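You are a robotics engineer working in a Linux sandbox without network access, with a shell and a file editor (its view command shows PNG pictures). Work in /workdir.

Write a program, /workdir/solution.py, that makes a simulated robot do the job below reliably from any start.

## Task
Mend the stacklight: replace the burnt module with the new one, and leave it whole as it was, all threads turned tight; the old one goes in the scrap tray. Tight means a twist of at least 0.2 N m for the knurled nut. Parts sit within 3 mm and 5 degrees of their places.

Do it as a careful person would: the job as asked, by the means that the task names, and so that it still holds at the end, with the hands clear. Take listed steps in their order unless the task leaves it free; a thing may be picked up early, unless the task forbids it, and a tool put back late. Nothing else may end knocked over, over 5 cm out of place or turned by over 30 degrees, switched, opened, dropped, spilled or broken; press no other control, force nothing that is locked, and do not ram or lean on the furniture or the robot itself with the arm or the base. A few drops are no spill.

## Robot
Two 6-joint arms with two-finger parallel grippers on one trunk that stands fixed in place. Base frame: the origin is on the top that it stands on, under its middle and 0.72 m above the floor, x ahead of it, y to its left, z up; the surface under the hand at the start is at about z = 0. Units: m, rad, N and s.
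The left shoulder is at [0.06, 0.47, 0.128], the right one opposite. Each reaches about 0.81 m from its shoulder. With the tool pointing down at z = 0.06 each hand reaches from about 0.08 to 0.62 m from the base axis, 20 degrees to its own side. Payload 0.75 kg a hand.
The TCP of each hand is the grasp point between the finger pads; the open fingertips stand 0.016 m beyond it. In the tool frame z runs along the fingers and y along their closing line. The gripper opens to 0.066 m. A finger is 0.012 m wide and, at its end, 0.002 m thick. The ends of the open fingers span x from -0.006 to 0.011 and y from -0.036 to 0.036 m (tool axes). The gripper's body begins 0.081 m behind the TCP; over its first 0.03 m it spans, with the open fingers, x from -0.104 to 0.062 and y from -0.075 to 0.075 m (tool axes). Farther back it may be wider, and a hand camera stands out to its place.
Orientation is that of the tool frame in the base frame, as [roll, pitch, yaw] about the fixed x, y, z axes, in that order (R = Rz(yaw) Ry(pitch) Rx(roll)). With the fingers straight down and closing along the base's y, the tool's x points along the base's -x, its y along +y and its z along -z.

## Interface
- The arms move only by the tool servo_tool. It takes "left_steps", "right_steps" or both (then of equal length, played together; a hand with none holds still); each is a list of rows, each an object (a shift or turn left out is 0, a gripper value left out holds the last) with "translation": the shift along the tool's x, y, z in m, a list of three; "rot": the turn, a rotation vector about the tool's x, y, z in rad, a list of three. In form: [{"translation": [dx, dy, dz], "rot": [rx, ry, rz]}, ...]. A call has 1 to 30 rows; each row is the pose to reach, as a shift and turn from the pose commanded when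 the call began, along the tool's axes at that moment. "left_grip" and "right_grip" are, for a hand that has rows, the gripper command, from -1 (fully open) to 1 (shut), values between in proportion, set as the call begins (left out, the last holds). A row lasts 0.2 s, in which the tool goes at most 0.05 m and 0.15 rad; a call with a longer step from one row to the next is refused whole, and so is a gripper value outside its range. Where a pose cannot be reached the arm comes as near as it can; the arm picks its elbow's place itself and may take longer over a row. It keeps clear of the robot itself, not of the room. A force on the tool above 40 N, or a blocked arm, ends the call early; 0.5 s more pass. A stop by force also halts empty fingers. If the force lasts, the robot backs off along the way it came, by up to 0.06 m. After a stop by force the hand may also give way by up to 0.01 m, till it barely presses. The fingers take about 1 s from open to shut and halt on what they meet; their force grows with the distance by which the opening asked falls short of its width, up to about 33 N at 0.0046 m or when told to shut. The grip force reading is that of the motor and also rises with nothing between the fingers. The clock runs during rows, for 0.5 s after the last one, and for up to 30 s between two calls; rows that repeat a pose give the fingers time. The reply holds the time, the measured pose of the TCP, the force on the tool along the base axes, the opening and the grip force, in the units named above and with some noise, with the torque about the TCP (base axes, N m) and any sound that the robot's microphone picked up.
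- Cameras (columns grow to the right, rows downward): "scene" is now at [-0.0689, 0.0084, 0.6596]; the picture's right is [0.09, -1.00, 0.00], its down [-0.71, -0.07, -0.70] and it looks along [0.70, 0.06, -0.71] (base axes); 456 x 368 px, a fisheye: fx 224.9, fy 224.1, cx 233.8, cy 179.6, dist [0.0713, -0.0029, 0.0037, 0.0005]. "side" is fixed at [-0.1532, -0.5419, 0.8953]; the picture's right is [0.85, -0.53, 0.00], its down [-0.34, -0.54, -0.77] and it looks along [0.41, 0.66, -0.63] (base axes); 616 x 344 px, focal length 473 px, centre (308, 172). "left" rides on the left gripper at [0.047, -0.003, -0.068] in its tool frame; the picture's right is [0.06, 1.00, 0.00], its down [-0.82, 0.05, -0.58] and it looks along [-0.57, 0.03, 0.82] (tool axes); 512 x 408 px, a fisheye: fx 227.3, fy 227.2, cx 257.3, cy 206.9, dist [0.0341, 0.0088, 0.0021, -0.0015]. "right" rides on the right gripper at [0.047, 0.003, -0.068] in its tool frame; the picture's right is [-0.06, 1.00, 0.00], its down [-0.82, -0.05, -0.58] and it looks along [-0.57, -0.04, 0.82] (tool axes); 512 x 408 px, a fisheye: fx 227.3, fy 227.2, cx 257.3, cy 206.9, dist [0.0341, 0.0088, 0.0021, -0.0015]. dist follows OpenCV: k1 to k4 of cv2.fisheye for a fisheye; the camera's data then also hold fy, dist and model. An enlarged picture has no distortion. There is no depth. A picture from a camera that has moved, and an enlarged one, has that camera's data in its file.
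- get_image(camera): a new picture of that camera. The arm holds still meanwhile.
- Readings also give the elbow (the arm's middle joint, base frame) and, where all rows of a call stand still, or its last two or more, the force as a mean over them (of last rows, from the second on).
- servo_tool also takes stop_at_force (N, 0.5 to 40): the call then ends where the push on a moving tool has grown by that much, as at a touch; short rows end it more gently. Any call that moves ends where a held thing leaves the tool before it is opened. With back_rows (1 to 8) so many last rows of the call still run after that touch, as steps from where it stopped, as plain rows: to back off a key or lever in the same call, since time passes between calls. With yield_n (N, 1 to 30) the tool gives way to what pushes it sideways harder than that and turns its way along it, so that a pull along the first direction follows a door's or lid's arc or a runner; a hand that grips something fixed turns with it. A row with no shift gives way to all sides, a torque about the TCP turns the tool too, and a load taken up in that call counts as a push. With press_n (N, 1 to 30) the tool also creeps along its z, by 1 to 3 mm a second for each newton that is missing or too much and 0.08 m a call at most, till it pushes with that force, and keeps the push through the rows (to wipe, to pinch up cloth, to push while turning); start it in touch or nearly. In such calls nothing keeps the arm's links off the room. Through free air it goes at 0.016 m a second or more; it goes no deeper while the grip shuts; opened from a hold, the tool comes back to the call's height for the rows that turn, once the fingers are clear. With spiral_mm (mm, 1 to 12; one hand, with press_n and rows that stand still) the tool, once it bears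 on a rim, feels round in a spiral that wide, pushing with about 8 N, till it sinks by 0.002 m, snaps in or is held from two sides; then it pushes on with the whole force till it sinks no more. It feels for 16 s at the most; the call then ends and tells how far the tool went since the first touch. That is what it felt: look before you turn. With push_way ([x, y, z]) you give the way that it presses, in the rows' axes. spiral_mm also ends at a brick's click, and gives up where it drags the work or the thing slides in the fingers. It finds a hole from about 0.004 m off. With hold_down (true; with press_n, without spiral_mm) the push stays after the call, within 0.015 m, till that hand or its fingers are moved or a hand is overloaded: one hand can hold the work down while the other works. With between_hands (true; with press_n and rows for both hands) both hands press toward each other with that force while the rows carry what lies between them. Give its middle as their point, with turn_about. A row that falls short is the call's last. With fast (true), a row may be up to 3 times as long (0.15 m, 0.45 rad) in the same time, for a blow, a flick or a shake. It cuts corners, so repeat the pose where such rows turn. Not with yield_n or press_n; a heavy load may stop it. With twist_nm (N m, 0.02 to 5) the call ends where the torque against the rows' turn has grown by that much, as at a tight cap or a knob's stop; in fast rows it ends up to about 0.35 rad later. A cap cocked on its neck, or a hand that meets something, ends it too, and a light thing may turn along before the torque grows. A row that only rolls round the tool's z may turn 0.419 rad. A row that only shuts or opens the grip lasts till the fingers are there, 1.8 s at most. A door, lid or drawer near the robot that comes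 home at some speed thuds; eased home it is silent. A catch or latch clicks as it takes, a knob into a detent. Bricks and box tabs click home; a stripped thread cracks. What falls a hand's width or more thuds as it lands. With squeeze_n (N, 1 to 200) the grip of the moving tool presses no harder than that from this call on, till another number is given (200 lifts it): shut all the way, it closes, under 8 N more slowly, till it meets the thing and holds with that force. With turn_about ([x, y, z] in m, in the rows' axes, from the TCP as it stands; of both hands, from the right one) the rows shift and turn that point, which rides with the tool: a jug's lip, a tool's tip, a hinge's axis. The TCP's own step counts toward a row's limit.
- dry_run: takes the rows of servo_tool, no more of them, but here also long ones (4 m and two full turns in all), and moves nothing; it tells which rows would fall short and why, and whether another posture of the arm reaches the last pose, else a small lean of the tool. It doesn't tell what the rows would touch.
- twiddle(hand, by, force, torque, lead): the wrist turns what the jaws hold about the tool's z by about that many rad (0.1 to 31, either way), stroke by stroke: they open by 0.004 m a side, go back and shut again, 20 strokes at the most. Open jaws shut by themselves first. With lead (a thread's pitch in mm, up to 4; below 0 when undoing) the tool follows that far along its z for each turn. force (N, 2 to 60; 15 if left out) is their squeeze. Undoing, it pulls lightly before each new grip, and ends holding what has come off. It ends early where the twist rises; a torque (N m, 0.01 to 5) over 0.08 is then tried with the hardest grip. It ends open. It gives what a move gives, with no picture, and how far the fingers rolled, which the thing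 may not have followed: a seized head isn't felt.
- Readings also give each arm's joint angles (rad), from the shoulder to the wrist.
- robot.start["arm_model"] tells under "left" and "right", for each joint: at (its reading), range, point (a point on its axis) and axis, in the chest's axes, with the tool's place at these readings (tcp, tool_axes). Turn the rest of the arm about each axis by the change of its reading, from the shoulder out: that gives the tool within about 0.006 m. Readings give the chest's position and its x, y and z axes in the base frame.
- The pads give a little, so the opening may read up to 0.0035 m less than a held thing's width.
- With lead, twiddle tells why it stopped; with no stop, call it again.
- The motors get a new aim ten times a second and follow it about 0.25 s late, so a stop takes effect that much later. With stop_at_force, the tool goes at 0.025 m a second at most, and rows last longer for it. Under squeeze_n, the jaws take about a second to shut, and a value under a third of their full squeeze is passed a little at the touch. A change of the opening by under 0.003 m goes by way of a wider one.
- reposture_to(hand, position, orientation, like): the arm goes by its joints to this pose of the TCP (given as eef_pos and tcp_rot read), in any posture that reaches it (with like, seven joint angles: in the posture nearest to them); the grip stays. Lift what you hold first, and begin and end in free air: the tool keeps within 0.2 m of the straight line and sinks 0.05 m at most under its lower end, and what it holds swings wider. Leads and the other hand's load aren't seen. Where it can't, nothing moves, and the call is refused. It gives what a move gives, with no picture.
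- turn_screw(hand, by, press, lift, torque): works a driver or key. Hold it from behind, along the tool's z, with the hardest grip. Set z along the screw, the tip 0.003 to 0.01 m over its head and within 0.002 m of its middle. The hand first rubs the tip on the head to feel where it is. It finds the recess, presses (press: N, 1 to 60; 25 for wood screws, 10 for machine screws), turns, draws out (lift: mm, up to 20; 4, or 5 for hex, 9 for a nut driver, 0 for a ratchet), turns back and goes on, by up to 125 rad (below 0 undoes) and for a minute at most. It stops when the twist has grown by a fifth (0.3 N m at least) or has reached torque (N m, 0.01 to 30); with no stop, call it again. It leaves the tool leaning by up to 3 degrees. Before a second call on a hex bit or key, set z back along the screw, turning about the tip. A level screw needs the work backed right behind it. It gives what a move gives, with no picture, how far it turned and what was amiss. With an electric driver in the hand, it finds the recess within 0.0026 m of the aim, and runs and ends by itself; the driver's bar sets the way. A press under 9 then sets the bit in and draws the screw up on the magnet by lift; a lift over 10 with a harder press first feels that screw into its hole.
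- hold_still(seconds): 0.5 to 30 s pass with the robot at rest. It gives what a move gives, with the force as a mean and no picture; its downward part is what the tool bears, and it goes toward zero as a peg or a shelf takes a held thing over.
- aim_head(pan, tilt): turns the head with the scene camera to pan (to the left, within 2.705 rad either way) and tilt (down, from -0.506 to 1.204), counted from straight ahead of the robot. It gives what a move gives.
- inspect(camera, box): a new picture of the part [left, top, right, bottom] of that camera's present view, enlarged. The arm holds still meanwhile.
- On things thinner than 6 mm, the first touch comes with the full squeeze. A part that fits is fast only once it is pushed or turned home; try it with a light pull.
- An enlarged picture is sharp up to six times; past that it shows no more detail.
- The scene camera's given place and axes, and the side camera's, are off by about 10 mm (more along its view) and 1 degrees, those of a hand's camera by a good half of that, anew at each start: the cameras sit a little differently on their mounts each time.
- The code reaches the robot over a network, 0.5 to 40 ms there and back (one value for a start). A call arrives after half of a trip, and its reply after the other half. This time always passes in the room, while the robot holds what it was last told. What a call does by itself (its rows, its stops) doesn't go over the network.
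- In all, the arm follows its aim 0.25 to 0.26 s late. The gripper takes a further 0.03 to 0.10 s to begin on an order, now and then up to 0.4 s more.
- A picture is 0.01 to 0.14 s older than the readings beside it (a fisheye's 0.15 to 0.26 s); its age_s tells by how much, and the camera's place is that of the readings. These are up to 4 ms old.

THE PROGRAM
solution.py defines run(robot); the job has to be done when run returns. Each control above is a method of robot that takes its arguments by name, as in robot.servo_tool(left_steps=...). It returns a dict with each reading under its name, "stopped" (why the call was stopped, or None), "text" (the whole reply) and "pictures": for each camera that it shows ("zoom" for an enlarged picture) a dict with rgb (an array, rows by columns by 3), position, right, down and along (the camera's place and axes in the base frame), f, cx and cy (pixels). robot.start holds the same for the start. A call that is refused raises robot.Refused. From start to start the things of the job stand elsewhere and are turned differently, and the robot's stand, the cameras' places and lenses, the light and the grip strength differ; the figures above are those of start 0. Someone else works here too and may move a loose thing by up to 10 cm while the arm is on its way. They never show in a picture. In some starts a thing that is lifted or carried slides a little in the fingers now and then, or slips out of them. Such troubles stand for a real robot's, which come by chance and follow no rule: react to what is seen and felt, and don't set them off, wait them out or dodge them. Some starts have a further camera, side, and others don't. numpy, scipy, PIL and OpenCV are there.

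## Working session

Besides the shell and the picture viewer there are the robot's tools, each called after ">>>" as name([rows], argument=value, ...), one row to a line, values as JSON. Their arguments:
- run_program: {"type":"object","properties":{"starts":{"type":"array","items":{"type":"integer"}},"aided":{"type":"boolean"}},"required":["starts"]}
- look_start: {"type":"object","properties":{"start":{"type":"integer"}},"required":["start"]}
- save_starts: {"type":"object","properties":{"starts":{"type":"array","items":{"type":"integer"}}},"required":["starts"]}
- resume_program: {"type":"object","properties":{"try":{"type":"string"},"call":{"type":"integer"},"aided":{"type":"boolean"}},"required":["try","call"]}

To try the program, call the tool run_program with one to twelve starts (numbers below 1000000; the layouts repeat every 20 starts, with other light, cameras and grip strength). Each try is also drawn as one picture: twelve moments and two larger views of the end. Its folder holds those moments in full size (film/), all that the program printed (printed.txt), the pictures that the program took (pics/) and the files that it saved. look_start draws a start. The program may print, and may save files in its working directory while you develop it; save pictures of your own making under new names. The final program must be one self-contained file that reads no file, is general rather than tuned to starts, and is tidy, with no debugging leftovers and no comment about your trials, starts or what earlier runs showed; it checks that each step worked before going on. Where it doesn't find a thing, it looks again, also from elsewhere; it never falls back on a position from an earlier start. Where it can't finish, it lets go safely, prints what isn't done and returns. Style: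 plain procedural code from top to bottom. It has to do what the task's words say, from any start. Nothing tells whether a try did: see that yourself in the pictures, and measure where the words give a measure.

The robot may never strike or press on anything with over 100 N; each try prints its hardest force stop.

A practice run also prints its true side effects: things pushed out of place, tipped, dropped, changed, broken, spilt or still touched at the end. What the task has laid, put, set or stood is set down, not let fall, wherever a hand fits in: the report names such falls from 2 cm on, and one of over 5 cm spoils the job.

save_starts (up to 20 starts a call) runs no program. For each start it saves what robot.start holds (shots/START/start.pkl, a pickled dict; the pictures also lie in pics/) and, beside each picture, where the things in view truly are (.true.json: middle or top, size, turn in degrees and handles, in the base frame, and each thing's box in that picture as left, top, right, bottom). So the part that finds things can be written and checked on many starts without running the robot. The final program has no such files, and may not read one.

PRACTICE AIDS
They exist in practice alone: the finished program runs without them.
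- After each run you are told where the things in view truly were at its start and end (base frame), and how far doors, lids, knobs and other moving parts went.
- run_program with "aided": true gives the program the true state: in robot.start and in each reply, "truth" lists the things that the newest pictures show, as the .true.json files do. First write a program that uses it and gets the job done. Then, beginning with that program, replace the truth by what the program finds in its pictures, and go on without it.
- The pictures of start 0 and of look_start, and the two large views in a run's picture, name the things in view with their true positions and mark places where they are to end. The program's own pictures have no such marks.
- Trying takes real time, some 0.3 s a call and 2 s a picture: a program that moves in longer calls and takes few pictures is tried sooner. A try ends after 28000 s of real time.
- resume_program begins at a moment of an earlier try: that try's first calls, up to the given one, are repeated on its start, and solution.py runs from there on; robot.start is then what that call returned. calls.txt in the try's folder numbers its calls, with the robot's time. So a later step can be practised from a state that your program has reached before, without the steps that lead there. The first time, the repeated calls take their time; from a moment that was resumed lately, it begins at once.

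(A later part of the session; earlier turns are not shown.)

```bash
cd /workdir && wc -l src.py && sed -n 1,420p src.py
```

```text
1683 src.py
"""Mend the stacklight: strip it down to the burnt module, scrap that, fit the new one and rebuild it.

Units are m, rad, N and s. A pose is a pair (position, axes). A part's pose is that of the middle of its top face.
"""
from contextlib import suppress
from itertools import chain, islice, product
from types import SimpleNamespace as Record

import cv2
import numpy as np
from scipy.ndimage import maximum_filter
from scipy.optimize import least_squares
from scipy.spatial.transform import Rotation

UP = np.array([0.0, 0.0, 1.0])
HANDS = ("left", "right")

# The product. Its parts are made of cylinders (bodies). Rings are their circular edges that show from above or below,
# rims those that show from the side; all are (radius, how far below the top face). Flanks are (radius, from, to).
# A part's depth is how far down the fingertips take it.
RADIUS = 0.027
FLANGE = (0.042, 0.003)
ROD_TOP = 0.215
THREAD_START = 0.205
PITCH = 0.001
NUT = dict(height=0.022, radius=0.013, bodies=[(0.013, 0.0134), (0.01, 0.022)],
           rings=[(0.00345, 0), (0.004, 0.022), (0.0096, 0.022)], rims=[(0.0125, 0), (0.0126, 0.0134), (0.0097, 0.022)],
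           flanks=[(0.0128, 0.0015, 0.012), (0.01, 0.015, 0.021)])
COVER = dict(height=0.011, radius=RADIUS, bodies=[(RADIUS, 0.011)], rings=[(0.0061, 0), (RADIUS, 0)],
             rims=[(RADIUS, 0), (RADIUS, 0.011)], flanks=[(RADIUS, 0.001, 0.01)])
BUZZER, MODULE = (dict(height=height, radius=RADIUS, bodies=[(RADIUS, height)],
                       rings=[(radius, below) for radius in (0.0051, 0.009, 0.0248, RADIUS) for below in (0, height)],
                       rims=[(RADIUS, below) for below in (0, 0.003, height - 0.003, height)],
                       flanks=[(0.0262, 0.005, height - 0.005)]) for height in (0.022, 0.032))
PARTS = {
    "nut": dict(top=0.221, depth=0.014, colour="brass", **NUT),
    "cover": dict(top=0.199, depth=0.0075, colour="dark", **COVER),
    "buzzer": dict(top=0.188, depth=0.016, colour="grey", **BUZZER),
    "red module": dict(top=0.166, depth=0.020, colour="red", **MODULE),
    "burnt module": dict(top=0.134, depth=0.012, colour="brass", **MODULE),
    "new module": dict(top=0.134, depth=0.012, colour="yellow", **MODULE),
    "green module": dict(top=0.102, depth=0.012, colour="green", **MODULE),
}
HUES = dict(red=(-40, 35), brass=(35, 73), yellow=(73, 120))
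TRAY_FLOOR = 0.004
TO_DO = dict(bench="take the {} off", tray="put the {} in the scrap tray", stack="put the {} on",
             tight="screw the {} tight")

# The wrist's twist at which the nut counts as tight, with a margin over the 0.2 N m that the job asks for, and the
# lesser twist that will do where the fingers keep sliding on it.
TIGHT = 0.35
FIRM = 0.27
FINE_TURN = 0.08
TOUCH = 5.0
TIPPING_LEAN = np.radians(36)

# The hand, in its tool frame. Boxes are (x from, x to, |y| from, |y| to, z from, z to).
TIP = 0.016
TIP_X = (-0.0017, 0.0083)
OPENING = 0.0663
HAND_BOXES = np.array([
    (-0.006, 0.011, 0.033, 0.040, 0.004, TIP),
    (-0.015, 0.016, 0.033, 0.052, -0.020, 0.004),
    (-0.035, 0.030, 0.033, 0.075, -0.081, -0.020),
    (0.025, 0.070, -0.025, 0.025, -0.081, -0.058),
    (-0.104, 0.062, -0.075, 0.075, -0.111, -0.081),
    (-0.110, 0.065, -0.085, 0.085, -0.160, -0.111),
])
FOREARM_RADIUS = 0.04

# How near to a shoulder a side wall can stand, and how far from it the elbow and the wrist are kept.
NEAREST_WALL = 0.115
ELBOW_ROOM = 0.095
WRIST_ROOM = 0.125

# Outlines are fitted at no more than so many pixels a metre.
FINEST = 3700

# The top-down map of the bench.
CELL = 0.003
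GRID = np.stack(np.meshgrid(np.arange(-0.1, 0.7, CELL), np.arange(-0.6, 0.6, CELL), [0.0], indexing="ij"), -1)[:, :, 0]


class GiveUp(Exception):
    """The job cannot be finished."""


class Setback(Exception):
    """A step failed in a way that a fresh look and a new attempt may put right."""


# ---------------------------------------------------------------- geometry

def unit(v):
    return v / np.maximum(np.linalg.norm(v, axis=-1, keepdims=True), 1e-12)


def turn(vector):
    return Rotation.from_rotvec(vector).as_matrix()


def turn_vector(axes):
    return Rotation.from_matrix(axes).as_rotvec()


def swing(a, b):
    """The least turn that takes the direction a to the direction b."""
    return turn(unit(np.cross(a, b)) * np.arctan2(np.linalg.norm(np.cross(a, b)), a @ b))


def facing(yaw, lean):
    """Tool axes with the fingers down, their tips leaning out towards the heading yaw."""
    return turn(yaw * UP) @ turn([0, -lean, 0]) @ np.diag([-1.0, 1.0, -1.0])


def heading(v):
    return np.arctan2(v[1], v[0])


def level(yaw):
    return np.array([np.cos(yaw), np.sin(yaw), 0.0])


def apart(a, b):
    """The level distance between points."""
    return np.linalg.norm((a - b)[..., :2], axis=-1)


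def circle(count):
    angles = np.linspace(0, 2 * np.pi, count, endpoint=False)
    return np.c_[np.cos(angles), np.sin(angles), np.zeros(count)]


def above(pose, height):
    return pose[0] + height * UP, pose[1]


def is_standing(pose):
    return pose[1][2, 2] > 0.9


def between(a, b, shares):
    """Poses on the straight way from pose a to pose b."""
    whole = turn_vector(b[1] @ a[1].T)
    return [(a[0] + s * (b[0] - a[0]), turn(s * whole) @ a[1]) for s in shares]


def steps_between(a, b, shift, angle):
    """How many steps of at most that shift and angle lead from pose a to pose b."""
    turned = np.linalg.norm(turn_vector(b[1] @ a[1].T))
    return int(np.ceil(max(np.linalg.norm(b[0] - a[0]) / shift, turned / angle, 1)))


# ---------------------------------------------------------------- fitting outlines to a picture

def as_picture(data):
    return Record(rgb=data["rgb"], position=np.array(data["position"], float),
                  axes=np.array([data["right"], data["down"], data["along"]], float).T,
                  focal=np.array([data["f"], data.get("fy", data["f"])]), middle=np.array([data["cx"], data["cy"]]),
                  dist=data["dist"] if data.get("model") == "fisheye" else None,
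                  tones=cv2.GaussianBlur(16 * np.sqrt(data["rgb"].astype(np.float32)), (0, 0), 1.0))


def against_mat(picture, detail):
    """The picture with outlines against the green mat brought out, and only that share of all other edges."""
    logs = np.log(cv2.GaussianBlur(picture.rgb.astype(np.float32), (0, 0), 1.5) + 8)
    red = logs[..., 0] - logs[..., 1]
    unlike = cv2.morphologyEx(np.minimum(abs(red - np.median(red)), 0.16), cv2.MORPH_CLOSE, np.ones((5, 5), np.uint8))
    return Record(**{**vars(picture), "tones": np.dstack([detail * picture.tones, 350 * unlike])})


def reduced(picture, scale):
    """A picture with its edges made smaller by that scale, where that is under 1."""
    if scale >= 1:
        return picture
    tones = cv2.resize(picture.tones, None, fx=scale, fy=scale, interpolation=cv2.INTER_AREA)
    return Record(**{**vars(picture), "tones": tones, "focal": scale * picture.focal, "middle": scale * picture.middle})


def pixels(picture, points):
    """Where points show in a picture, as (column, row) of its array."""
    seen = (points - picture.position) @ picture.axes
    if picture.dist is None:
        scale = 1 / np.maximum(seen[..., 2], 1e-3)
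    else:
        off = np.maximum(np.linalg.norm(seen[..., :2], axis=-1), 1e-9)
        angle = np.minimum(np.arctan2(off, seen[..., 2]), 1.6)
        scale = angle * (1 + sum(k * angle ** (2 * i + 2) for i, k in enumerate(picture.dist))) / off
    return picture.middle - 0.5 + picture.focal * seen[..., :2] * scale[..., None]


def sample(image, where):
    where = where.astype(np.float32)
    return cv2.remap(image, where[..., 0], where[..., 1], cv2.INTER_LINEAR)


def in_view(picture, where):
    return np.all((where > 3) & (where < np.array(picture.tones.shape[1::-1]) - 4), axis=-1)


def edge_lines(picture, points, tangents):
    """The pixels of points on an outline, and the outline's normals there."""
    where = pixels(picture, points)
    along = unit(pixels(picture, points + 1e-4 * tangents) - where)
    return where, np.c_[along[:, 1], -along[:, 0]]


def finger_outline():
    """Points and tangents on the edges of the open fingertips, in the tool frame."""
    points, tangents = [], []
    for side in (-1, 1):
        far, near = (np.array([x, side * OPENING / 2, TIP]) for x in TIP_X)
        for corner, way, length in ((far, [1, 0, 0], 0.008), (far, [-0.37, 0.104 * side, -1], 0.02),
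                                    (near + [0, 0.0018 * side, 0], [0.19, 0.46 * side, -1], 0.02)):
            points.append(corner + np.outer(np.linspace(0.002, length, 14), way))
            tangents.append(np.tile(way, (14, 1)))
    return np.vstack(points), np.vstack(tangents)


def hidden(points, eye, bodies):
    """Which points lie behind one of these bodies as seen from eye, all in the part's frame."""
    sight = eye - points + 1e-9
    nearest = -(points * sight)[:, :2].sum(1) / (sight[:, :2] ** 2).sum(1)
    behind = np.zeros(len(points), bool)
    for radius, below in bodies:
        enter, leave = np.sort((np.array([5e-5 - below, -5e-5]) - points[:, 2:]) / sight[:, 2:]).clip(0, 1).T
        passing = apart(points + np.clip(nearest, enter, leave)[:, None] * sight, 0)
        behind |= (leave > enter) & (passing < radius - 1e-6)
    return behind


def ring_outline(rings, bodies, eye):
    """Points and tangents on those arcs of a round part's rings that show clearly from eye, in the part's frame."""
    points, tangents = [], []
    for radius, below in rings:
        out = circle(int(72 * np.sqrt(radius / RADIUS)))
        ring = radius * out - below * UP
        clear = ~hidden(ring, eye, bodies)
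        if radius == RADIUS and (eye[2] < -below if below else eye[2] > 0):
            clear &= ((eye - ring) * out).sum(1) < 0
        points.append(ring[clear])
        tangents.append(np.cross(UP, out[clear]))
    return np.vstack(points), np.vstack(tangents)


def knurl_outline(nut, eye):
    """Points and tangents on the twelve-pointed edges of the nut's knurl."""
    corners = circle(24) * np.tile([0.013, 0.0121], 12)[:, None]
    sides = np.roll(corners, -1, axis=0) - corners
    star = np.vstack([corners + share * sides for share in (0.25, 0.5, 0.75)])
    near, below = unit(star) @ unit(eye * [1, 1, 0]) > 0.7, nut.bodies[0][1]
    points, tangents = np.vstack([star, star - below * UP]), np.tile(unit(sides), (6, 1))
    clear = np.r_[near | (eye[2] > 0), near | (eye[2] < -below)] & ~hidden(points, eye, nut.bodies[1:])
    return points[clear], tangents[clear]


def side_outline(part, eye):
    """Points and tangents on the flanks and rims of a part that is seen from the side."""
    points, tangents = [], []
    for radius, start, end in part.flanks:
        half = np.arccos(radius / max(apart(eye, 0), radius))
        for angle in (heading(eye) - half, heading(eye) + half):
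            points += [radius * level(angle) - below * UP for below in np.linspace(start, end, 14)]
            tangents += [UP] * 14
    near = np.arcsin(np.linspace(-0.88, 0.88, 18))
    for radius, below in part.rims:
        for angle in heading(eye) + np.r_[near, near + np.pi]:
            points.append(radius * level(angle) - below * UP)
            tangents.append(level(angle + np.pi / 2))
    points, tangents = np.array(points), np.array(tangents)
    clear = ~hidden(points * [1.045, 1.045, 1], eye, part.bodies)
    return points[clear], tangents[clear]


def part_outline(part, eye):
    """Points and tangents on the edges that a part shows to an eye, in the part's frame."""
    rise = abs(unit(eye + part.height / 2 * UP)[2])
    pieces = [ring_outline(part.rings, part.bodies, eye)] if rise > 0.4 else []
    if rise < 0.65:
        pieces.append(side_outline(part, eye))
    elif part.name == "nut":
        pieces.append(knurl_outline(part, eye))
    return tuple(np.vstack(piece) for piece in zip(*pieces))


def best_shifts(picture, points, tangents, span, step):
    """The few shifts within span that lay an outline best on the picture's edges, each with its score."""
    down, right = np.gradient(picture.tones, axis=(0, 1))
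    xx, yy, xy = (right * right).sum(2), (down * down).sum(2), (right * down).sum(2)
    strength = np.sqrt(xx + yy) + 1e-3
    field = np.dstack([xx - yy, 2 * xy]) / (strength * (strength + 5))[..., None]
    blur = 0.6 * step * picture.focal[0] / np.linalg.norm(points.mean(0) - picture.position)
    field = cv2.GaussianBlur(field, (0, 0), max(blur, 0.7))
    ticks = [d * np.arange(-np.ceil(s / d), np.ceil(s / d) + 1) for s, d in zip(span, (step, step, 1.5 * step))]
    shifts = np.stack(np.meshgrid(*ticks, indexing="ij"), -1)
    nx, ny = edge_lines(picture, points, tangents)[1].T
    wanted = np.c_[nx * nx - ny * ny, 2 * nx * ny]
    score = np.array([(sample(field, pixels(picture, layer.reshape(-1, 1, 3) + points)) * wanted).sum((1, 2))
                      for layer in shifts]).reshape(shifts.shape[:3])
    peaks = score == maximum_filter(score, 3)
    return sorted(zip(score[peaks], shifts[peaks]), key=lambda peak: -peak[0])[:10]


def snap_to_edges(picture, outline, pose, tilt):
    """Refines a pose, which may tilt by about that much. Gives it and the share of the outline that lies on edges."""
    centre, axes = pose
    for reach in (7, 4, 2.5, 2):
        points, tangents = outline((picture.position - centre) @ axes)
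        where, normals = edge_lines(picture, centre + points @ axes.T, tangents @ axes.T)
        shown = in_view(picture, where)
        if shown.sum() < 20:
            return (centre, axes), 0.0
        points, where, normals = points[shown], where[shown], normals[shown]
        offsets = np.arange(-reach - 1.5, reach + 1.6, 0.5)
        profile = sample(picture.tones, where[:, None] + offsets[:, None] * normals[:, None])
        slope = np.linalg.norm(profile[:, 4:] - profile[:, :-4], axis=2) / 2
        before, at, after, offsets = slope[:, :-2], slope[:, 1:-1], slope[:, 2:], offsets[3:-3]
        crests = (at >= before) & (at >= after)
        best = np.argmax(crests * np.sqrt(np.minimum(at, 12)) * np.exp(-(offsets / reach) ** 2), axis=1)
        before, at, after = (values[np.arange(len(best)), best] for values in (before, at, after))
        fine = 0.25 * np.clip((before - after) / np.minimum(before - 2 * at + after, -1e-6), -1, 1)
        edges = where + (offsets[best] + fine)[:, None] * normals
        weight = np.clip((at - 1) / 3, 0, 1) * crests.any(1)

        def turned(change):
            """The spin about the own axis is kept small: a spun ring could grow and still lie on its tangents."""
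            return axes @ turn([change[3], change[4], 0.05 * np.tanh(change[5] / 0.05)])

        def misses(change):
            return ((pixels(picture, centre + change[:3] + points @ turned(change).T) - edges) * normals).sum(1)

        def costs(change):
            tilted = turned(change)[:, 2] - pose[1][:, 2]
            return np.r_[weight * misses(change), change[:3] / 0.01, change[3:] / 0.1, tilted / tilt]

        change = least_squares(costs, np.zeros(6), loss="cauchy", f_scale=max(0.5, reach / 5),
                               x_scale=[1e-3] * 3 + [1e-2] * 3, max_nfev=12).x
        support = float(np.sum(weight * (np.abs(misses(change)) < 1.3)) / len(shown))
        centre, axes = centre + change[:3], turned(change)
    return (centre, axes), support


def fit_outline(picture, outline, guesses, span, tilt):
    """The pose within span of one of the guesses at which an outline fits the picture best, and how well (0 to 1)."""
    picture = reduced(picture, FINEST * np.linalg.norm(guesses[0][0] - picture.position) / picture.focal[0])
    starts, step = [], np.clip(span[0] / 10, 0.001, 0.002)
    for centre, axes in guesses:
        points, tangents = outline((picture.position - centre) @ axes)
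        starts += [(score / len(points), (centre + shift, axes))
                   for score, shift in best_shifts(picture, centre + points @ axes.T, tangents @ axes.T, span, step)]
    starts.sort(key=lambda start: -start[0])

    def refined(best, start):
        pose, support = snap_to_edges(picture, outline, start, tilt)
        is_near = any(np.all(abs(pose[0] - guess[0]) < np.add(span, 0.008)) for guess in guesses)
        return (pose, support) if is_near and support > best[1] else best

    best = (guesses[0], 0.0)
    for rank, (_, start) in enumerate(starts[:10 + len(guesses) // 2]):
        if rank < 4 or best[1] < 0.85:
            best = refined(best, start)
    (centre, axes), support = best
    for farther in (-0.08, -0.04, 0.04, 0.08) if support < 0.85 else ():
        best = refined(best, (centre + farther * (centre - picture.position), axes))
    return best


# ---------------------------------------------------------------- reading the bench by its colours

def colour_masks(picture):
    """Masks of the colours that matter, with the light's cast taken from the pale green mat."""
    logs = np.log(cv2.GaussianBlur(picture.rgb.astype(np.float32), (0, 0), 0.7) + 8)
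    tints = np.dstack([logs[..., 0] - logs[..., 1], logs[..., 2] - logs[..., 1], logs.max(2)])
    bench = sample(tints, pixels(picture, GRID[50:170:3, 70:330:3])).reshape(-1, 3)
    pale = bench[(bench[:, 0] < -0.04) & (bench[:, 0] > -0.3) & (bench[:, 1] < 0) & (bench[:, 2] > 4)]
    cast = np.median(pale, axis=0) if len(pale) > 50 else np.array([-0.12, -0.18, 5.05])
    red, blue, light = (tints - cast - [0.16, 0.16, 0]).transpose(2, 0, 1)
    mat = (abs(red + 0.17) < 0.1) & (abs(blue + 0.16) < 0.15) & (light > -1)
    plain = ~mat & (abs(red) < 0.2) & (abs(blue + 0.05) < 0.25)
    masks = dict(mat=mat, white=plain & (light > 0.1), dark=plain & (light < -0.35), grey=plain & (light < 0.3),
                 red=(red > 0.6) & (blue > -0.5), green=(red < -0.45) & (blue < -0.2), blue=(blue > 0.2) & (red < -0.2),
                 yellow=(blue < -0.6) & (abs(red - 0.03) < 0.15) & (light > -0.1),
                 brass=(blue < -0.45) & (red > 0.13) & (red < 0.6) & (light < 0.25))
    return {name: mask.astype(np.float32) for name, mask in masks.items()}


def top_view(picture, mask, height):
    """A mask as a map of the bench, for things that stand that high."""
    return sample(mask, pixels(picture, GRID + height * UP))


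def mean_around(chart, inner, outer):
    """For each cell of a map, its mean over a ring about that cell."""
    ticks = CELL * np.arange(-int(outer / CELL), int(outer / CELL) + 1)
    radii = np.hypot(*np.meshgrid(ticks, ticks))
    kernel = ((radii >= inner) & (radii <= outer)).astype(np.float32)
    return cv2.filter2D(chart, -1, kernel / kernel.sum())


def best_cell(score):
    cell = np.unravel_index(np.argmax(score), score.shape)
    return GRID[cell].copy(), score[cell]


def spot_stacklight(picture):
    """The foot of the column that shows red above green, or None."""
    masks = colour_masks(picture)
    wall = GRID + 0.8 * RADIUS * unit((picture.position - GRID) * [1, 1, 0])
    bands = [mean_around(sample(masks[colour], pixels(picture, wall + height * UP)), 0, 0.018)
             for colour, height in (("red", 0.150), ("green", 0.086))]
    foot, score = best_cell(bands[0] * bands[1])
    return foot if score > 0.08 else None


def spot_tray(picture):
    """The middle of the blue tray's floor, or None where it doesn't show whole."""
    blue = top_view(picture, colour_masks(picture)["blue"], 0.02) > 0.5
    blue = cv2.morphologyEx(blue.astype(np.uint8), cv2.MORPH_OPEN, np.ones((3, 3), np.uint8))
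    for contour in cv2.findContours(blue, cv2.RETR_EXTERNAL, cv2.CHAIN_APPROX_NONE)[0]:
        (column, row), sides, _ = cv2.minAreaRect(contour)
```

```bash
cd /workdir && sed -n 420,860p src.py
```

```text
        (column, row), sides, _ = cv2.minAreaRect(contour)
        if min(sides) * CELL > 0.095 and max(sides) * CELL < 0.15 and cv2.contourArea(contour) * CELL ** 2 > 0.008:
            return GRID[0, 0] + [row * CELL, column * CELL, TRAY_FLOOR]
    return None


def leaflet_points(picture):
    """Points on the sloping white boards that stand behind the work."""
    white = top_view(picture, colour_masks(picture)["white"], 0) * (GRID[..., 0] > 0.25)
    white = cv2.morphologyEx((white > 0.5).astype(np.uint8), cv2.MORPH_OPEN, np.ones((5, 5), np.uint8))
    labels = cv2.connectedComponents(white)[1]
    white = np.isin(labels, labels[-12:]) & (labels > 0)
    front = np.where(white.any(0), GRID[white.argmax(0), 0, 0], 1.0)
    front = -maximum_filter(-front, 15)
    return np.array([[x + 0.73 * z, y, z] for x, y in zip(front[::6], GRID[0, ::6, 1])
                     for z in np.arange(0, 0.28, 0.027)])


def room_outboard(picture, arm):
    """How far beyond an arm's shoulder no wall stands: as far as the mat shows, less the camera's error."""
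    out = np.arange(0, 0.4, 0.005)
    lines = [[[x, arm.shoulder[1] + np.sign(arm.shoulder[1]) * y, 0] for y in out] for x in np.arange(0.15, 0.7, 0.01)]
    mat = sample(colour_masks(picture)["mat"], pixels(picture, np.array(lines))).mean(0)
    return max([NEAREST_WALL, *(out[mat > 0.15] - 0.04)])


def hide_stacklight(picture, foot, mask):
    """A mask without what the stacklight covers."""
    column = np.vstack([foot + (RADIUS + 0.006) * circle(16) + z * UP for z in (0.0, 0.23)])
    return cv2.fillConvexPoly(mask.copy(), cv2.convexHull(np.round(pixels(picture, column)).astype(np.int32)), 0)


def spot_part(job, picture, part):
    """The likeliest places of a loose part, best first."""
    masks = colour_masks(picture)
    own = top_view(picture, hide_stacklight(picture, job.foot, masks[part.colour]), 0.75 * part.height)
    mat = top_view(picture, masks["mat"], 0.75 * part.height)
    ground = np.maximum(mat, top_view(picture, masks["blue"], 0.75 * part.height))
    own, alike = (maximum_filter(own, 5) * (1 - ground), 0.7 * (1 - ground)) if part.name == "nut" else (own, own)
    inner, outer = part.radius + 0.008, part.radius + 0.02
    score = mean_around(own - 0.5 * mat, 0, part.radius) - mean_around(alike, inner, outer)
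    score[mean_around(ground, inner, outer) < 0.15] = 0
    for other in job.parts.values():
        if other is not part and other.place in ("bench", "tray"):
            score[apart(GRID, other.pose[0]) < other.radius + 0.005] *= 0.3
    distance = apart(GRID, part.pose[0])
    score *= np.exp(-(distance / 0.45) ** 2) * (distance < (0.3 if part.name == "nut" else 0.6))
    places = []
    while len(places) < 3:
        place, value = best_cell(score)
        if value < 0.12:
            break
        places.append(place + part.height * UP)
        score[apart(GRID, place) < 0.045] = 0
    return places


# ---------------------------------------------------------------- the arms' reach and their room

def describe_arm(start, hand):
    model = start["arm_model"][hand]
    shoulder, elbow, wrist, tcp = (np.array(p) for p in (*(model["point"][i] for i in (1, 3, 5)), model["tcp"]))
    position, axes = read_pose(start, hand)
    camera = as_picture(start["pictures"][hand])
    return Record(name=hand, shoulder=shoulder + start["chest position"], upper=np.linalg.norm(elbow - shoulder),
                  fore=np.linalg.norm(wrist - elbow), length=np.linalg.norm(tcp - wrist),
                  bend_limit=model["range"][5][1] - 0.04, roll_limit=model["range"][6][1] - 0.25,
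                  home=(shoulder * [1, 0.95, 0] + [0.25, 0, 0.33], facing(0, 0)), aim=(position, axes), camera=camera,
                  mount=((camera.position - position) @ axes, axes.T @ camera.axes), camera_error=None, held=None,
                  outboard=NEAREST_WALL)


def posture(arm, pose):
    """The wrist's place, the elbow's place and the wrist's roll for a tool pose, or None where it is out of reach."""
    position, axes = pose
    wrist = position - arm.length * axes[:, 2]
    line = wrist - arm.shoulder
    stretch = np.linalg.norm(line)
    if stretch > arm.upper + arm.fore - 0.012 or apart(wrist, arm.shoulder) < 0.13:
        return None
    along = (stretch ** 2 + arm.upper ** 2 - arm.fore ** 2) / (2 * stretch)
    rise = unit(np.cross(line, np.cross(UP, line)))
    elbow = arm.shoulder + along * line / stretch + np.sqrt(arm.upper ** 2 - along ** 2) * rise
    if max(abs(elbow[1]) + ELBOW_ROOM, abs(wrist[1]) + WRIST_ROOM) > abs(arm.shoulder[1]) + arm.outboard:
        return None
    forearm = unit(wrist - elbow)
    hinge = unit(np.cross(forearm, axes[:, 2]))
    roll = np.arctan2(-hinge @ axes[:, 0], hinge @ axes[:, 1])
    if not 0.4 < np.arccos(forearm @ axes[:, 2]) < arm.bend_limit or abs(roll) > arm.roll_limit:
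        return None
    return Record(wrist=wrist, elbow=elbow, roll=roll)


def tall_things(job):
    """Points on all that an arm could run into: the stacklight as it now stands, the leaflets and the robot itself."""
    top = max(part.top for part in job.parts.values() if part.place == "stack" and part.radius == RADIUS)
    points = [job.foot + RADIUS * circle(14) + z * UP for z in np.arange(top, 0.03, -0.015)]
    rod = 0.013 if job.parts["nut"].place == "stack" else 0.003
    points += [job.foot + rod * circle(6) + z * UP for z in np.arange(0.221, top - 0.01, -0.01)]
    points += [0.08 * circle(20)] + [0.03 * circle(10) + z * UP for z in np.arange(0, 0.6, 0.03)]
    for arm in job.arms.values():
        points += [arm.shoulder * [1, 1, 0] + 0.1 * circle(24) + z * UP for z in (0.03, 0.08, 0.13)]
    return np.vstack(points + [job.leaflet])


def room(arm, pose, things):
    """How far the hand, its load and the forearm stay from the nearest of these points; -1 out of reach."""
    joints = posture(arm, pose)
    if joints is None:
        return -1.0
    position, axes = pose
    local = (things - position) @ axes
    local = local[np.linalg.norm(local, axis=1) < 0.3]
    gaps = [0.1]
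    if len(local):
        folded = np.c_[local[:, 0], abs(local[:, 1]), local[:, 2]][:, None]
        outside = np.maximum(np.maximum(HAND_BOXES[:, ::2] - folded, folded - HAND_BOXES[:, 1::2]), 0)
        gaps.append(np.linalg.norm(outside, axis=2).min())
    if len(local) and arm.held is not None:
        centre, part_axes = arm.held.in_hand
        inside = (local - centre) @ part_axes
        endways = np.maximum(np.maximum(inside[:, 2], -arm.held.height - inside[:, 2]), 0)
        gaps.append(np.hypot(np.maximum(apart(inside, 0) - arm.held.radius, 0), endways).min())
    line = joints.elbow - joints.wrist
    share = np.clip((things - joints.wrist) @ line / (line @ line), -0.05, 1)
    gaps.append(np.linalg.norm(things - joints.wrist - share[:, None] * line, axis=1).min() - FOREARM_RADIUS)
    return min(gaps)


def plan_route(job, arm, goal):
    """The corners of a short way from the arm's pose to goal that keeps clear of things, or None."""
    things, start = tall_things(job), arm.aim
    margin = min(0.022, 0.8 * max(room(arm, goal, things), 0.004), 0.8 * max(room(arm, start, things), 0.004))
    halfway = (start[0] + goal[0]) / 2
    inward = unit((arm.shoulder - halfway) * [1, 1, 0])
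    routes = []
    for first in (0, 0.06, 0.12, 0.18, 0.23):
        for last in (0, 0.06, 0.12, 0.18, 0.23):
            a, b = (start[0] + first * UP, start[1]), (goal[0] + last * UP, goal[1])
            routes.append([start, a, b, goal])
            for spot in (a[0], b[0], halfway * [1, 1, 0] + [0.08, 0, max(a[0][2], b[0][2])]):
                turning = [(spot, axes) for axes in (a[1], facing(heading(spot - arm.shoulder), 0), b[1])]
                routes.append([start, a, *turning, b, goal])
            outer = [unit((p - arm.shoulder) * [1, 1, 0]) for p in (a[0], halfway, b[0])]
            arc = [(arm.shoulder * [1, 1, 0] + 0.29 * out + max(a[0][2], b[0][2]) * UP, facing(heading(out), 0))
                   for out in outer]
            routes += [[start, a, *arc, b, goal], [start, a, (arc[0][0], a[1]), *arc, (arc[2][0], b[1]), b, goal]]
            for pull, lean in ((0, 0), (0, 0.3), (0.08, 0), (0.16, 0), (-0.08, 0.3)):
                for height in ((a[0][2] + b[0][2]) / 2, max(a[0][2], b[0][2])):
                    middle = (halfway * [1, 1, 0] + height * UP + pull * inward, facing(heading(-inward), lean))
                    routes.append([start, a, middle, b, goal])
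    routes.sort(key=lambda route: sum(0.03 + np.linalg.norm(a[0] - b[0]) for a, b in zip(route, route[1:])))
    overstretched, known = posture(arm, start) is None, {}

    def is_allowed(pose):
        gap = room(arm, pose, things)
        return gap >= margin or (gap < 0 and overstretched and np.linalg.norm(pose[0] - start[0]) < 0.05)

    def is_clear(a, b):
        key = b"".join(array.tobytes() for array in (*a, *b))
        if key not in known:
            count = steps_between(a, b, 0.015, 0.1)
            known[key] = all(is_allowed(pose) for pose in between(a, b, np.arange(count, 0, -1) / count))
        return known[key]

    for route in routes:
        legs = [(a, b) for a, b in zip(route, route[1:]) if np.linalg.norm(a[0] - b[0]) + abs(a[1] - b[1]).sum() > 0]
        if all(is_clear(a, b) for a, b in legs):
            return [b for _, b in legs]
    return None


# ---------------------------------------------------------------- moving

def read_pose(reading, hand):
    return np.array(reading[hand + "_eef_pos"]), Rotation.from_euler("xyz", reading[hand + "_tcp_rot"]).as_matrix()


def tool_pose(job, arm):
    return read_pose(job.reading, arm.name)


def grip_width(job, arm):
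    return job.reading[arm.name + "_grip_width"]


def has_hold(job, arm):
    """Whether the fingers still squeeze the part that they took."""
    return grip_width(job, arm) > 2 * arm.held.radius - 0.008 and job.reading[arm.name + "_grasp_force"] > 8


def upthrust(job, arm):
    """The upward force on the tool, with the joints' friction in it."""
    return job.reading[arm.name + "_force"][2]


def play(job, arm, poses, **options):
    """Sends the arm through these poses, one a row. False where the robot stopped short."""
    for first in range(0, len(poses), 30):
        batch, (position, axes) = poses[first:first + 30], arm.aim
        rows = [{"translation": ((p - position) @ axes).tolist(), "rot": turn_vector(axes.T @ a).tolist()}
                for p, a in batch]
        job.reading = job.robot.servo_tool(**{arm.name + "_steps": rows}, **options)
        fell_short = job.reading["stopped"] or "out of reach" in job.reading["text"]
        arm.aim = tool_pose(job, arm) if fell_short else batch[-1]
        if arm.held is not None and not has_hold(job, arm):
            raise Setback(f"the {arm.held.name} left the fingers")
        if job.reading["stopped"]:
            return False
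    return True


def glide(job, arm, corners, speed=0.04):
    """Moves through poses in straight lines, easing in and out of each."""
    poses, start = [], arm.aim
    for corner in corners:
        count = steps_between(start, corner, speed / 1.5, 0.09)
        shares = np.arange(1, count + 1) / count
        poses += between(start, corner, shares ** 2 * (3 - 2 * shares))
        start = corner
    if not play(job, arm, poses):
        raise Setback(f"the {arm.name} arm was stopped on its way")


def shift(job, arm, change, speed=0.02):
    glide(job, arm, [(arm.aim[0] + change, arm.aim[1])], speed)


def close_in(job, arm, goal):
    """A short move to a pose, which makes up for how far the tool now trails its aim."""
    position, axes = tool_pose(job, arm)
    glide(job, arm, [(arm.aim[0] + goal[0] - position, goal[1] @ axes.T @ arm.aim[1])], 0.02)


def travel(job, arm, goal):
    """Takes a hand to a pose in free air, after the other one has made way."""
    for other in job.arms.values():
        if other is not arm and np.linalg.norm(other.aim[0] - other.home[0]) > 0.05:
            follow_route(job, other, other.home)
    follow_route(job, arm, goal)


def clear_the_view(job):
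    for arm in job.arms.values():
        follow_route(job, arm, arm.home)


def follow_route(job, arm, goal):
    route = plan_route(job, arm, goal)
    if route is None:
        raise Setback(f"the {arm.name} arm has no clear way")
    glide(job, arm, route)


def set_fingers(job, arm, width, lift=0.0):
    """Opens the fingers to a width, or shuts them with 0."""
    if width > 0:
        arm.held = None
    command = float(np.clip(1 - width / 0.033, -1, 1))
    play(job, arm, [(arm.aim[0] + lift * UP, arm.aim[1])], **{arm.name + "_grip": command})


def slack(arm):
    """About how far the aim can run ahead of the tool before the joints' friction gives way."""
    return 0.002 + 0.011 * apart(arm.aim[0], arm.shoulder)


def lower(job, arm, point, goal, axis, step=0.003, steer=0.8):
    """Lowers a point of the tool frame along axis to goal in short steps, steering it on to that line.

    Gives how far the aim has run ahead where something bears the hand first, and 0 where the point got there.
    """
    lead, friction = 0.0, max(upthrust(job, arm), 3.0)
    position, axes = tool_pose(job, arm)
    for _ in range(80):
        off = position + axes @ point - goal
        height = off @ axis
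        if height < 0.0006:
            return 0.0
        drop = min(step, max(height, 0.001))
        sideways = np.clip(steer * (height * axis - off), -0.003, 0.003)
        if not play(job, arm, [(arm.aim[0] - drop * axis + sideways, arm.aim[1])]):
            return 1e-4
        position, axes = tool_pose(job, arm)
        sunk = height - (position + axes @ point - goal) @ axis
        lead = max(lead + drop - sunk, 1e-4)
        push = upthrust(job, arm) - friction
        if push > TOUCH or lead > 3 * slack(arm):
            return lead
        if push < TOUCH / 3 and sunk > 0.7 * drop:
            lead = 0.0
    raise Setback(f"the {arm.name} hand does not come down")


# ---------------------------------------------------------------- looking

def survey(job):
    """A picture of the bench from the head, set right by where the hand found the stacklight."""
    picture = as_picture(job.robot.inspect(camera="scene", box=job.scene_box)["pictures"]["zoom"])
    picture.position += job.scene_error
    return picture


def hand_picture(job, arm, points=None):
    """The hand camera's whole picture, or an enlarged one of these points, once the arm has come to rest."""
    job.reading = job.robot.hold_still(seconds=0.6)
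    if points is None:
        picture = as_picture(job.robot.get_image(camera=arm.name)["pictures"][arm.name])
    else:
        position, axes = tool_pose(job, arm)
        arm.camera.position, arm.camera.axes = position + axes @ arm.mount[0], axes @ arm.mount[1]
        where = pixels(arm.camera, points + (0 if arm.camera_error is None else axes @ arm.camera_error))
        half = np.clip(np.ptp(where, axis=0).max() / 2 + 6, 45, 135)
        size = np.array(arm.camera.rgb.shape[1::-1])
        middle = np.clip((where.min(0) + where.max(0)) / 2, half, size - half)
        box = [int(edge) for edge in (*(middle - half), *(middle + half))]
        picture = as_picture(job.robot.inspect(camera=arm.name, box=box)["pictures"]["zoom"])
    axes = picture.axes @ arm.mount[1].T
    picture.tool = (picture.position - axes @ arm.mount[0], axes)
    if arm.camera_error is not None:
        picture.position -= axes @ arm.camera_error
    return picture


def calibrate_camera(job, arm):
    """Learns how far the hand's camera sits off its given place from where it shows the open fingertips."""
    if arm.camera_error is not None:
        return
    points, tangents = finger_outline()
    for roll in (0, 0.4, -0.8, 0):
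        if roll:
            glide(job, arm, [(arm.aim[0], arm.aim[1] @ turn(roll * UP))])
        position, axes = tool_pose(job, arm)
        picture = hand_picture(job, arm, position + (points * [2, 1.15, 1]) @ axes.T)
        (centre, _), support = fit_outline(picture, lambda eye: (points, tangents), [picture.tool], (0.026,) * 3, 1e-4)
        if support > 0.7:
            arm.camera_error = (centre - picture.tool[0]) @ picture.tool[1]
            return
    raise GiveUp(f"the {arm.name} camera does not show its fingertips")


def has_its_colour(picture, part, pose):
    """Whether the top face in this pose can be that part's, going by the quarter of it that has the least glare."""
    face, hub = (np.log(8.0 + sample(picture.rgb, pixels(picture, pose[0] + points @ pose[1].T))).reshape(-1, 3)
                 for points in (np.multiply.outer(radii, circle(24)) for radii in ([0.012, 0.017, 0.022], [0.007])))
    red, green, blue = np.median(face[np.argsort(face[:, 2])[:len(face) // 4]], axis=0)
    if np.hypot(red - green, green - blue) > 0.28:
        low, high = HUES.get(part.colour, (0, 0))
        return low < np.degrees(np.arctan2(green - blue, red - green)) < high
    if part.colour == "dark":
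        return np.median(face[:, 1]) - np.median(hub[:, 1]) < 0.17
    return part.colour == "grey" or green > 5.5


def is_brass(picture, point):
    """Whether a picture mostly shows the colour or the glint of brass around a point."""
    patch = np.multiply.outer([0.004, 0.006, 0.008], circle(24)) @ swing(UP, unit(picture.position - point)).T
    red, green, blue = np.log(8.0 + sample(picture.rgb, pixels(picture, point + patch))).T
    return np.mean(((red - blue > 0.4) | (green > 5)) & (green - blue < 1.15)) > 0.6


def fit_part(picture, part, guesses, span, tilt):
    if part.name == "nut" and abs(guesses[0][1][2, 2]) > 0.5:
        spins = [turn(spin * UP) for spin in np.radians([0, 7.5, 15, 22.5])]
        guesses = [(centre, axes @ spin) for centre, axes in guesses for spin in spins]
    return fit_outline(picture, lambda eye: part_outline(part, eye), guesses, (span[0], span[0], span[1]), tilt)


def fit_loose(picture, part, standing, span):
    """Fits a part on the bench in whichever way it has come to rest: standing, on its head or on its side."""
    foot, upright = standing[0] - part.height * UP, standing[1]
    fits = [fit_part(picture, part, [standing], span, 0.03)]
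    if part.name == "nut":
        on_head = fit_part(picture, part, [(foot, upright @ turn([np.pi, 0, 0]))], span, 0.08)
        fits = [on_head] if on_head[1] > 0.8 else fits + [on_head]
    if max(support for _, support in fits) < 0.85:
        yaws = np.radians(np.arange(0, 360 if part.name == "nut" else 180, 15))
        for tilt in np.radians([90, 71] if part.name == "nut" else [90]):
            lying = [upright @ turn(yaw * UP) @ turn([0, tilt, 0]) for yaw in yaws]
            guesses = [(foot + part.radius * UP + part.height / 2 * axes[:, 2], axes) for axes in lying]
            fits.append(fit_part(against_mat(picture, 0.25), part, guesses, span, 0.08))
    pose, support = max(fits, key=lambda fit: fit[1])
    return pose, support if part.name != "nut" or is_brass(picture, body_middle(part, pose)) else 0.0


def look_at(job, arm, part, guesses, span, tilt, loose=False):
    """Measures a part's pose with the hand's camera, within span (level, up) of a guess. None where it isn't there."""
    centre, axes = guesses[0]
    rim = [centre + ((part.radius + span[0]) * circle(12) - below * UP) @ axes.T + rise * UP
           for rise in (-span[1], span[1]) for below in (0, part.height)]
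    picture = hand_picture(job, arm, np.vstack(rim))
    if loose:
        pose, support = fit_loose(picture, part, guesses[0], span)
    else:
        pose, support = fit_part(picture, part, guesses, span, tilt)
    has_face = part.name != "nut" and arm.held is None and is_standing(pose)
    if support < 0.6 or (has_face and not has_its_colour(picture, part, pose)):
        return None
    position, axes = picture.tool
    part.in_hand = ((pose[0] - position) @ axes, axes.T @ pose[1])
    return pose


def look_in_hand(job, arm):
    """Measures anew how the held part sits between the fingers, where it may have slid or swivelled."""
    part = arm.held
    position, axes = tool_pose(job, arm)
    centre, part_axes = part.in_hand
    for span, swivels in (((0.004, 0.005), [0]), ((0.009, 0.012), [0, -0.2, 0.2, -0.4, 0.4, -0.6, 0.6])):
        guesses = [(position + axes @ (pad_point(part) + swivel @ (centre * [1, 0, 1] - pad_point(part))),
                    axes @ swivel @ part_axes) for swivel in (turn([0, angle, 0]) for angle in swivels)]
        if look_at(job, arm, part, guesses, span, 0.03 if len(swivels) == 1 else 0.1):
            return
    raise Setback(f"the {part.name} does not show properly in the hand")


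def measure_upright(job, arm):
    """The rod's direction, from the stacklight's flange to its nut. None where the flange doesn't show."""
    below = PARTS["nut"]["top"] - FLANGE[1]
    flange, column = [(FLANGE[0], below)], [(RADIUS + 0.001, below)]
    picture = against_mat(hand_picture(job, arm, on_rod(job, FLANGE[1]) + (FLANGE[0] + 0.03) * circle(12)), 0)
    upright = job.upright
    for span in (0.03, 0.005):
        (centre, axes), support = fit_outline(picture, lambda eye: ring_outline(flange, column, eye),
                                              [(job.nut_home, upright)], (span, span, 0.002), 1e-3)
        upright = swing(UP, unit(job.nut_home - centre + below * axes[:, 2]))
    return upright if support > 0.6 else None


def measure_rod(job, span, tilt):
    """Measures where the nut sits on the cover and which way the rod runs, backing away where they don't show."""
    arm, nut = job.worker, job.parts["nut"]
    nut_on_cover = Record(**{**vars(nut), "rings": nut.rings + [(RADIUS, nut.height)], "radius": RADIUS})
    for _ in range(4):
        pose = look_at(job, arm, nut_on_cover, [(job.nut_home, job.upright)], span, tilt)
        if pose is not None:
            job.nut_home = pose[0]
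            upright = measure_upright(job, arm)
            if upright is not None:
                job.upright = upright
                return
```

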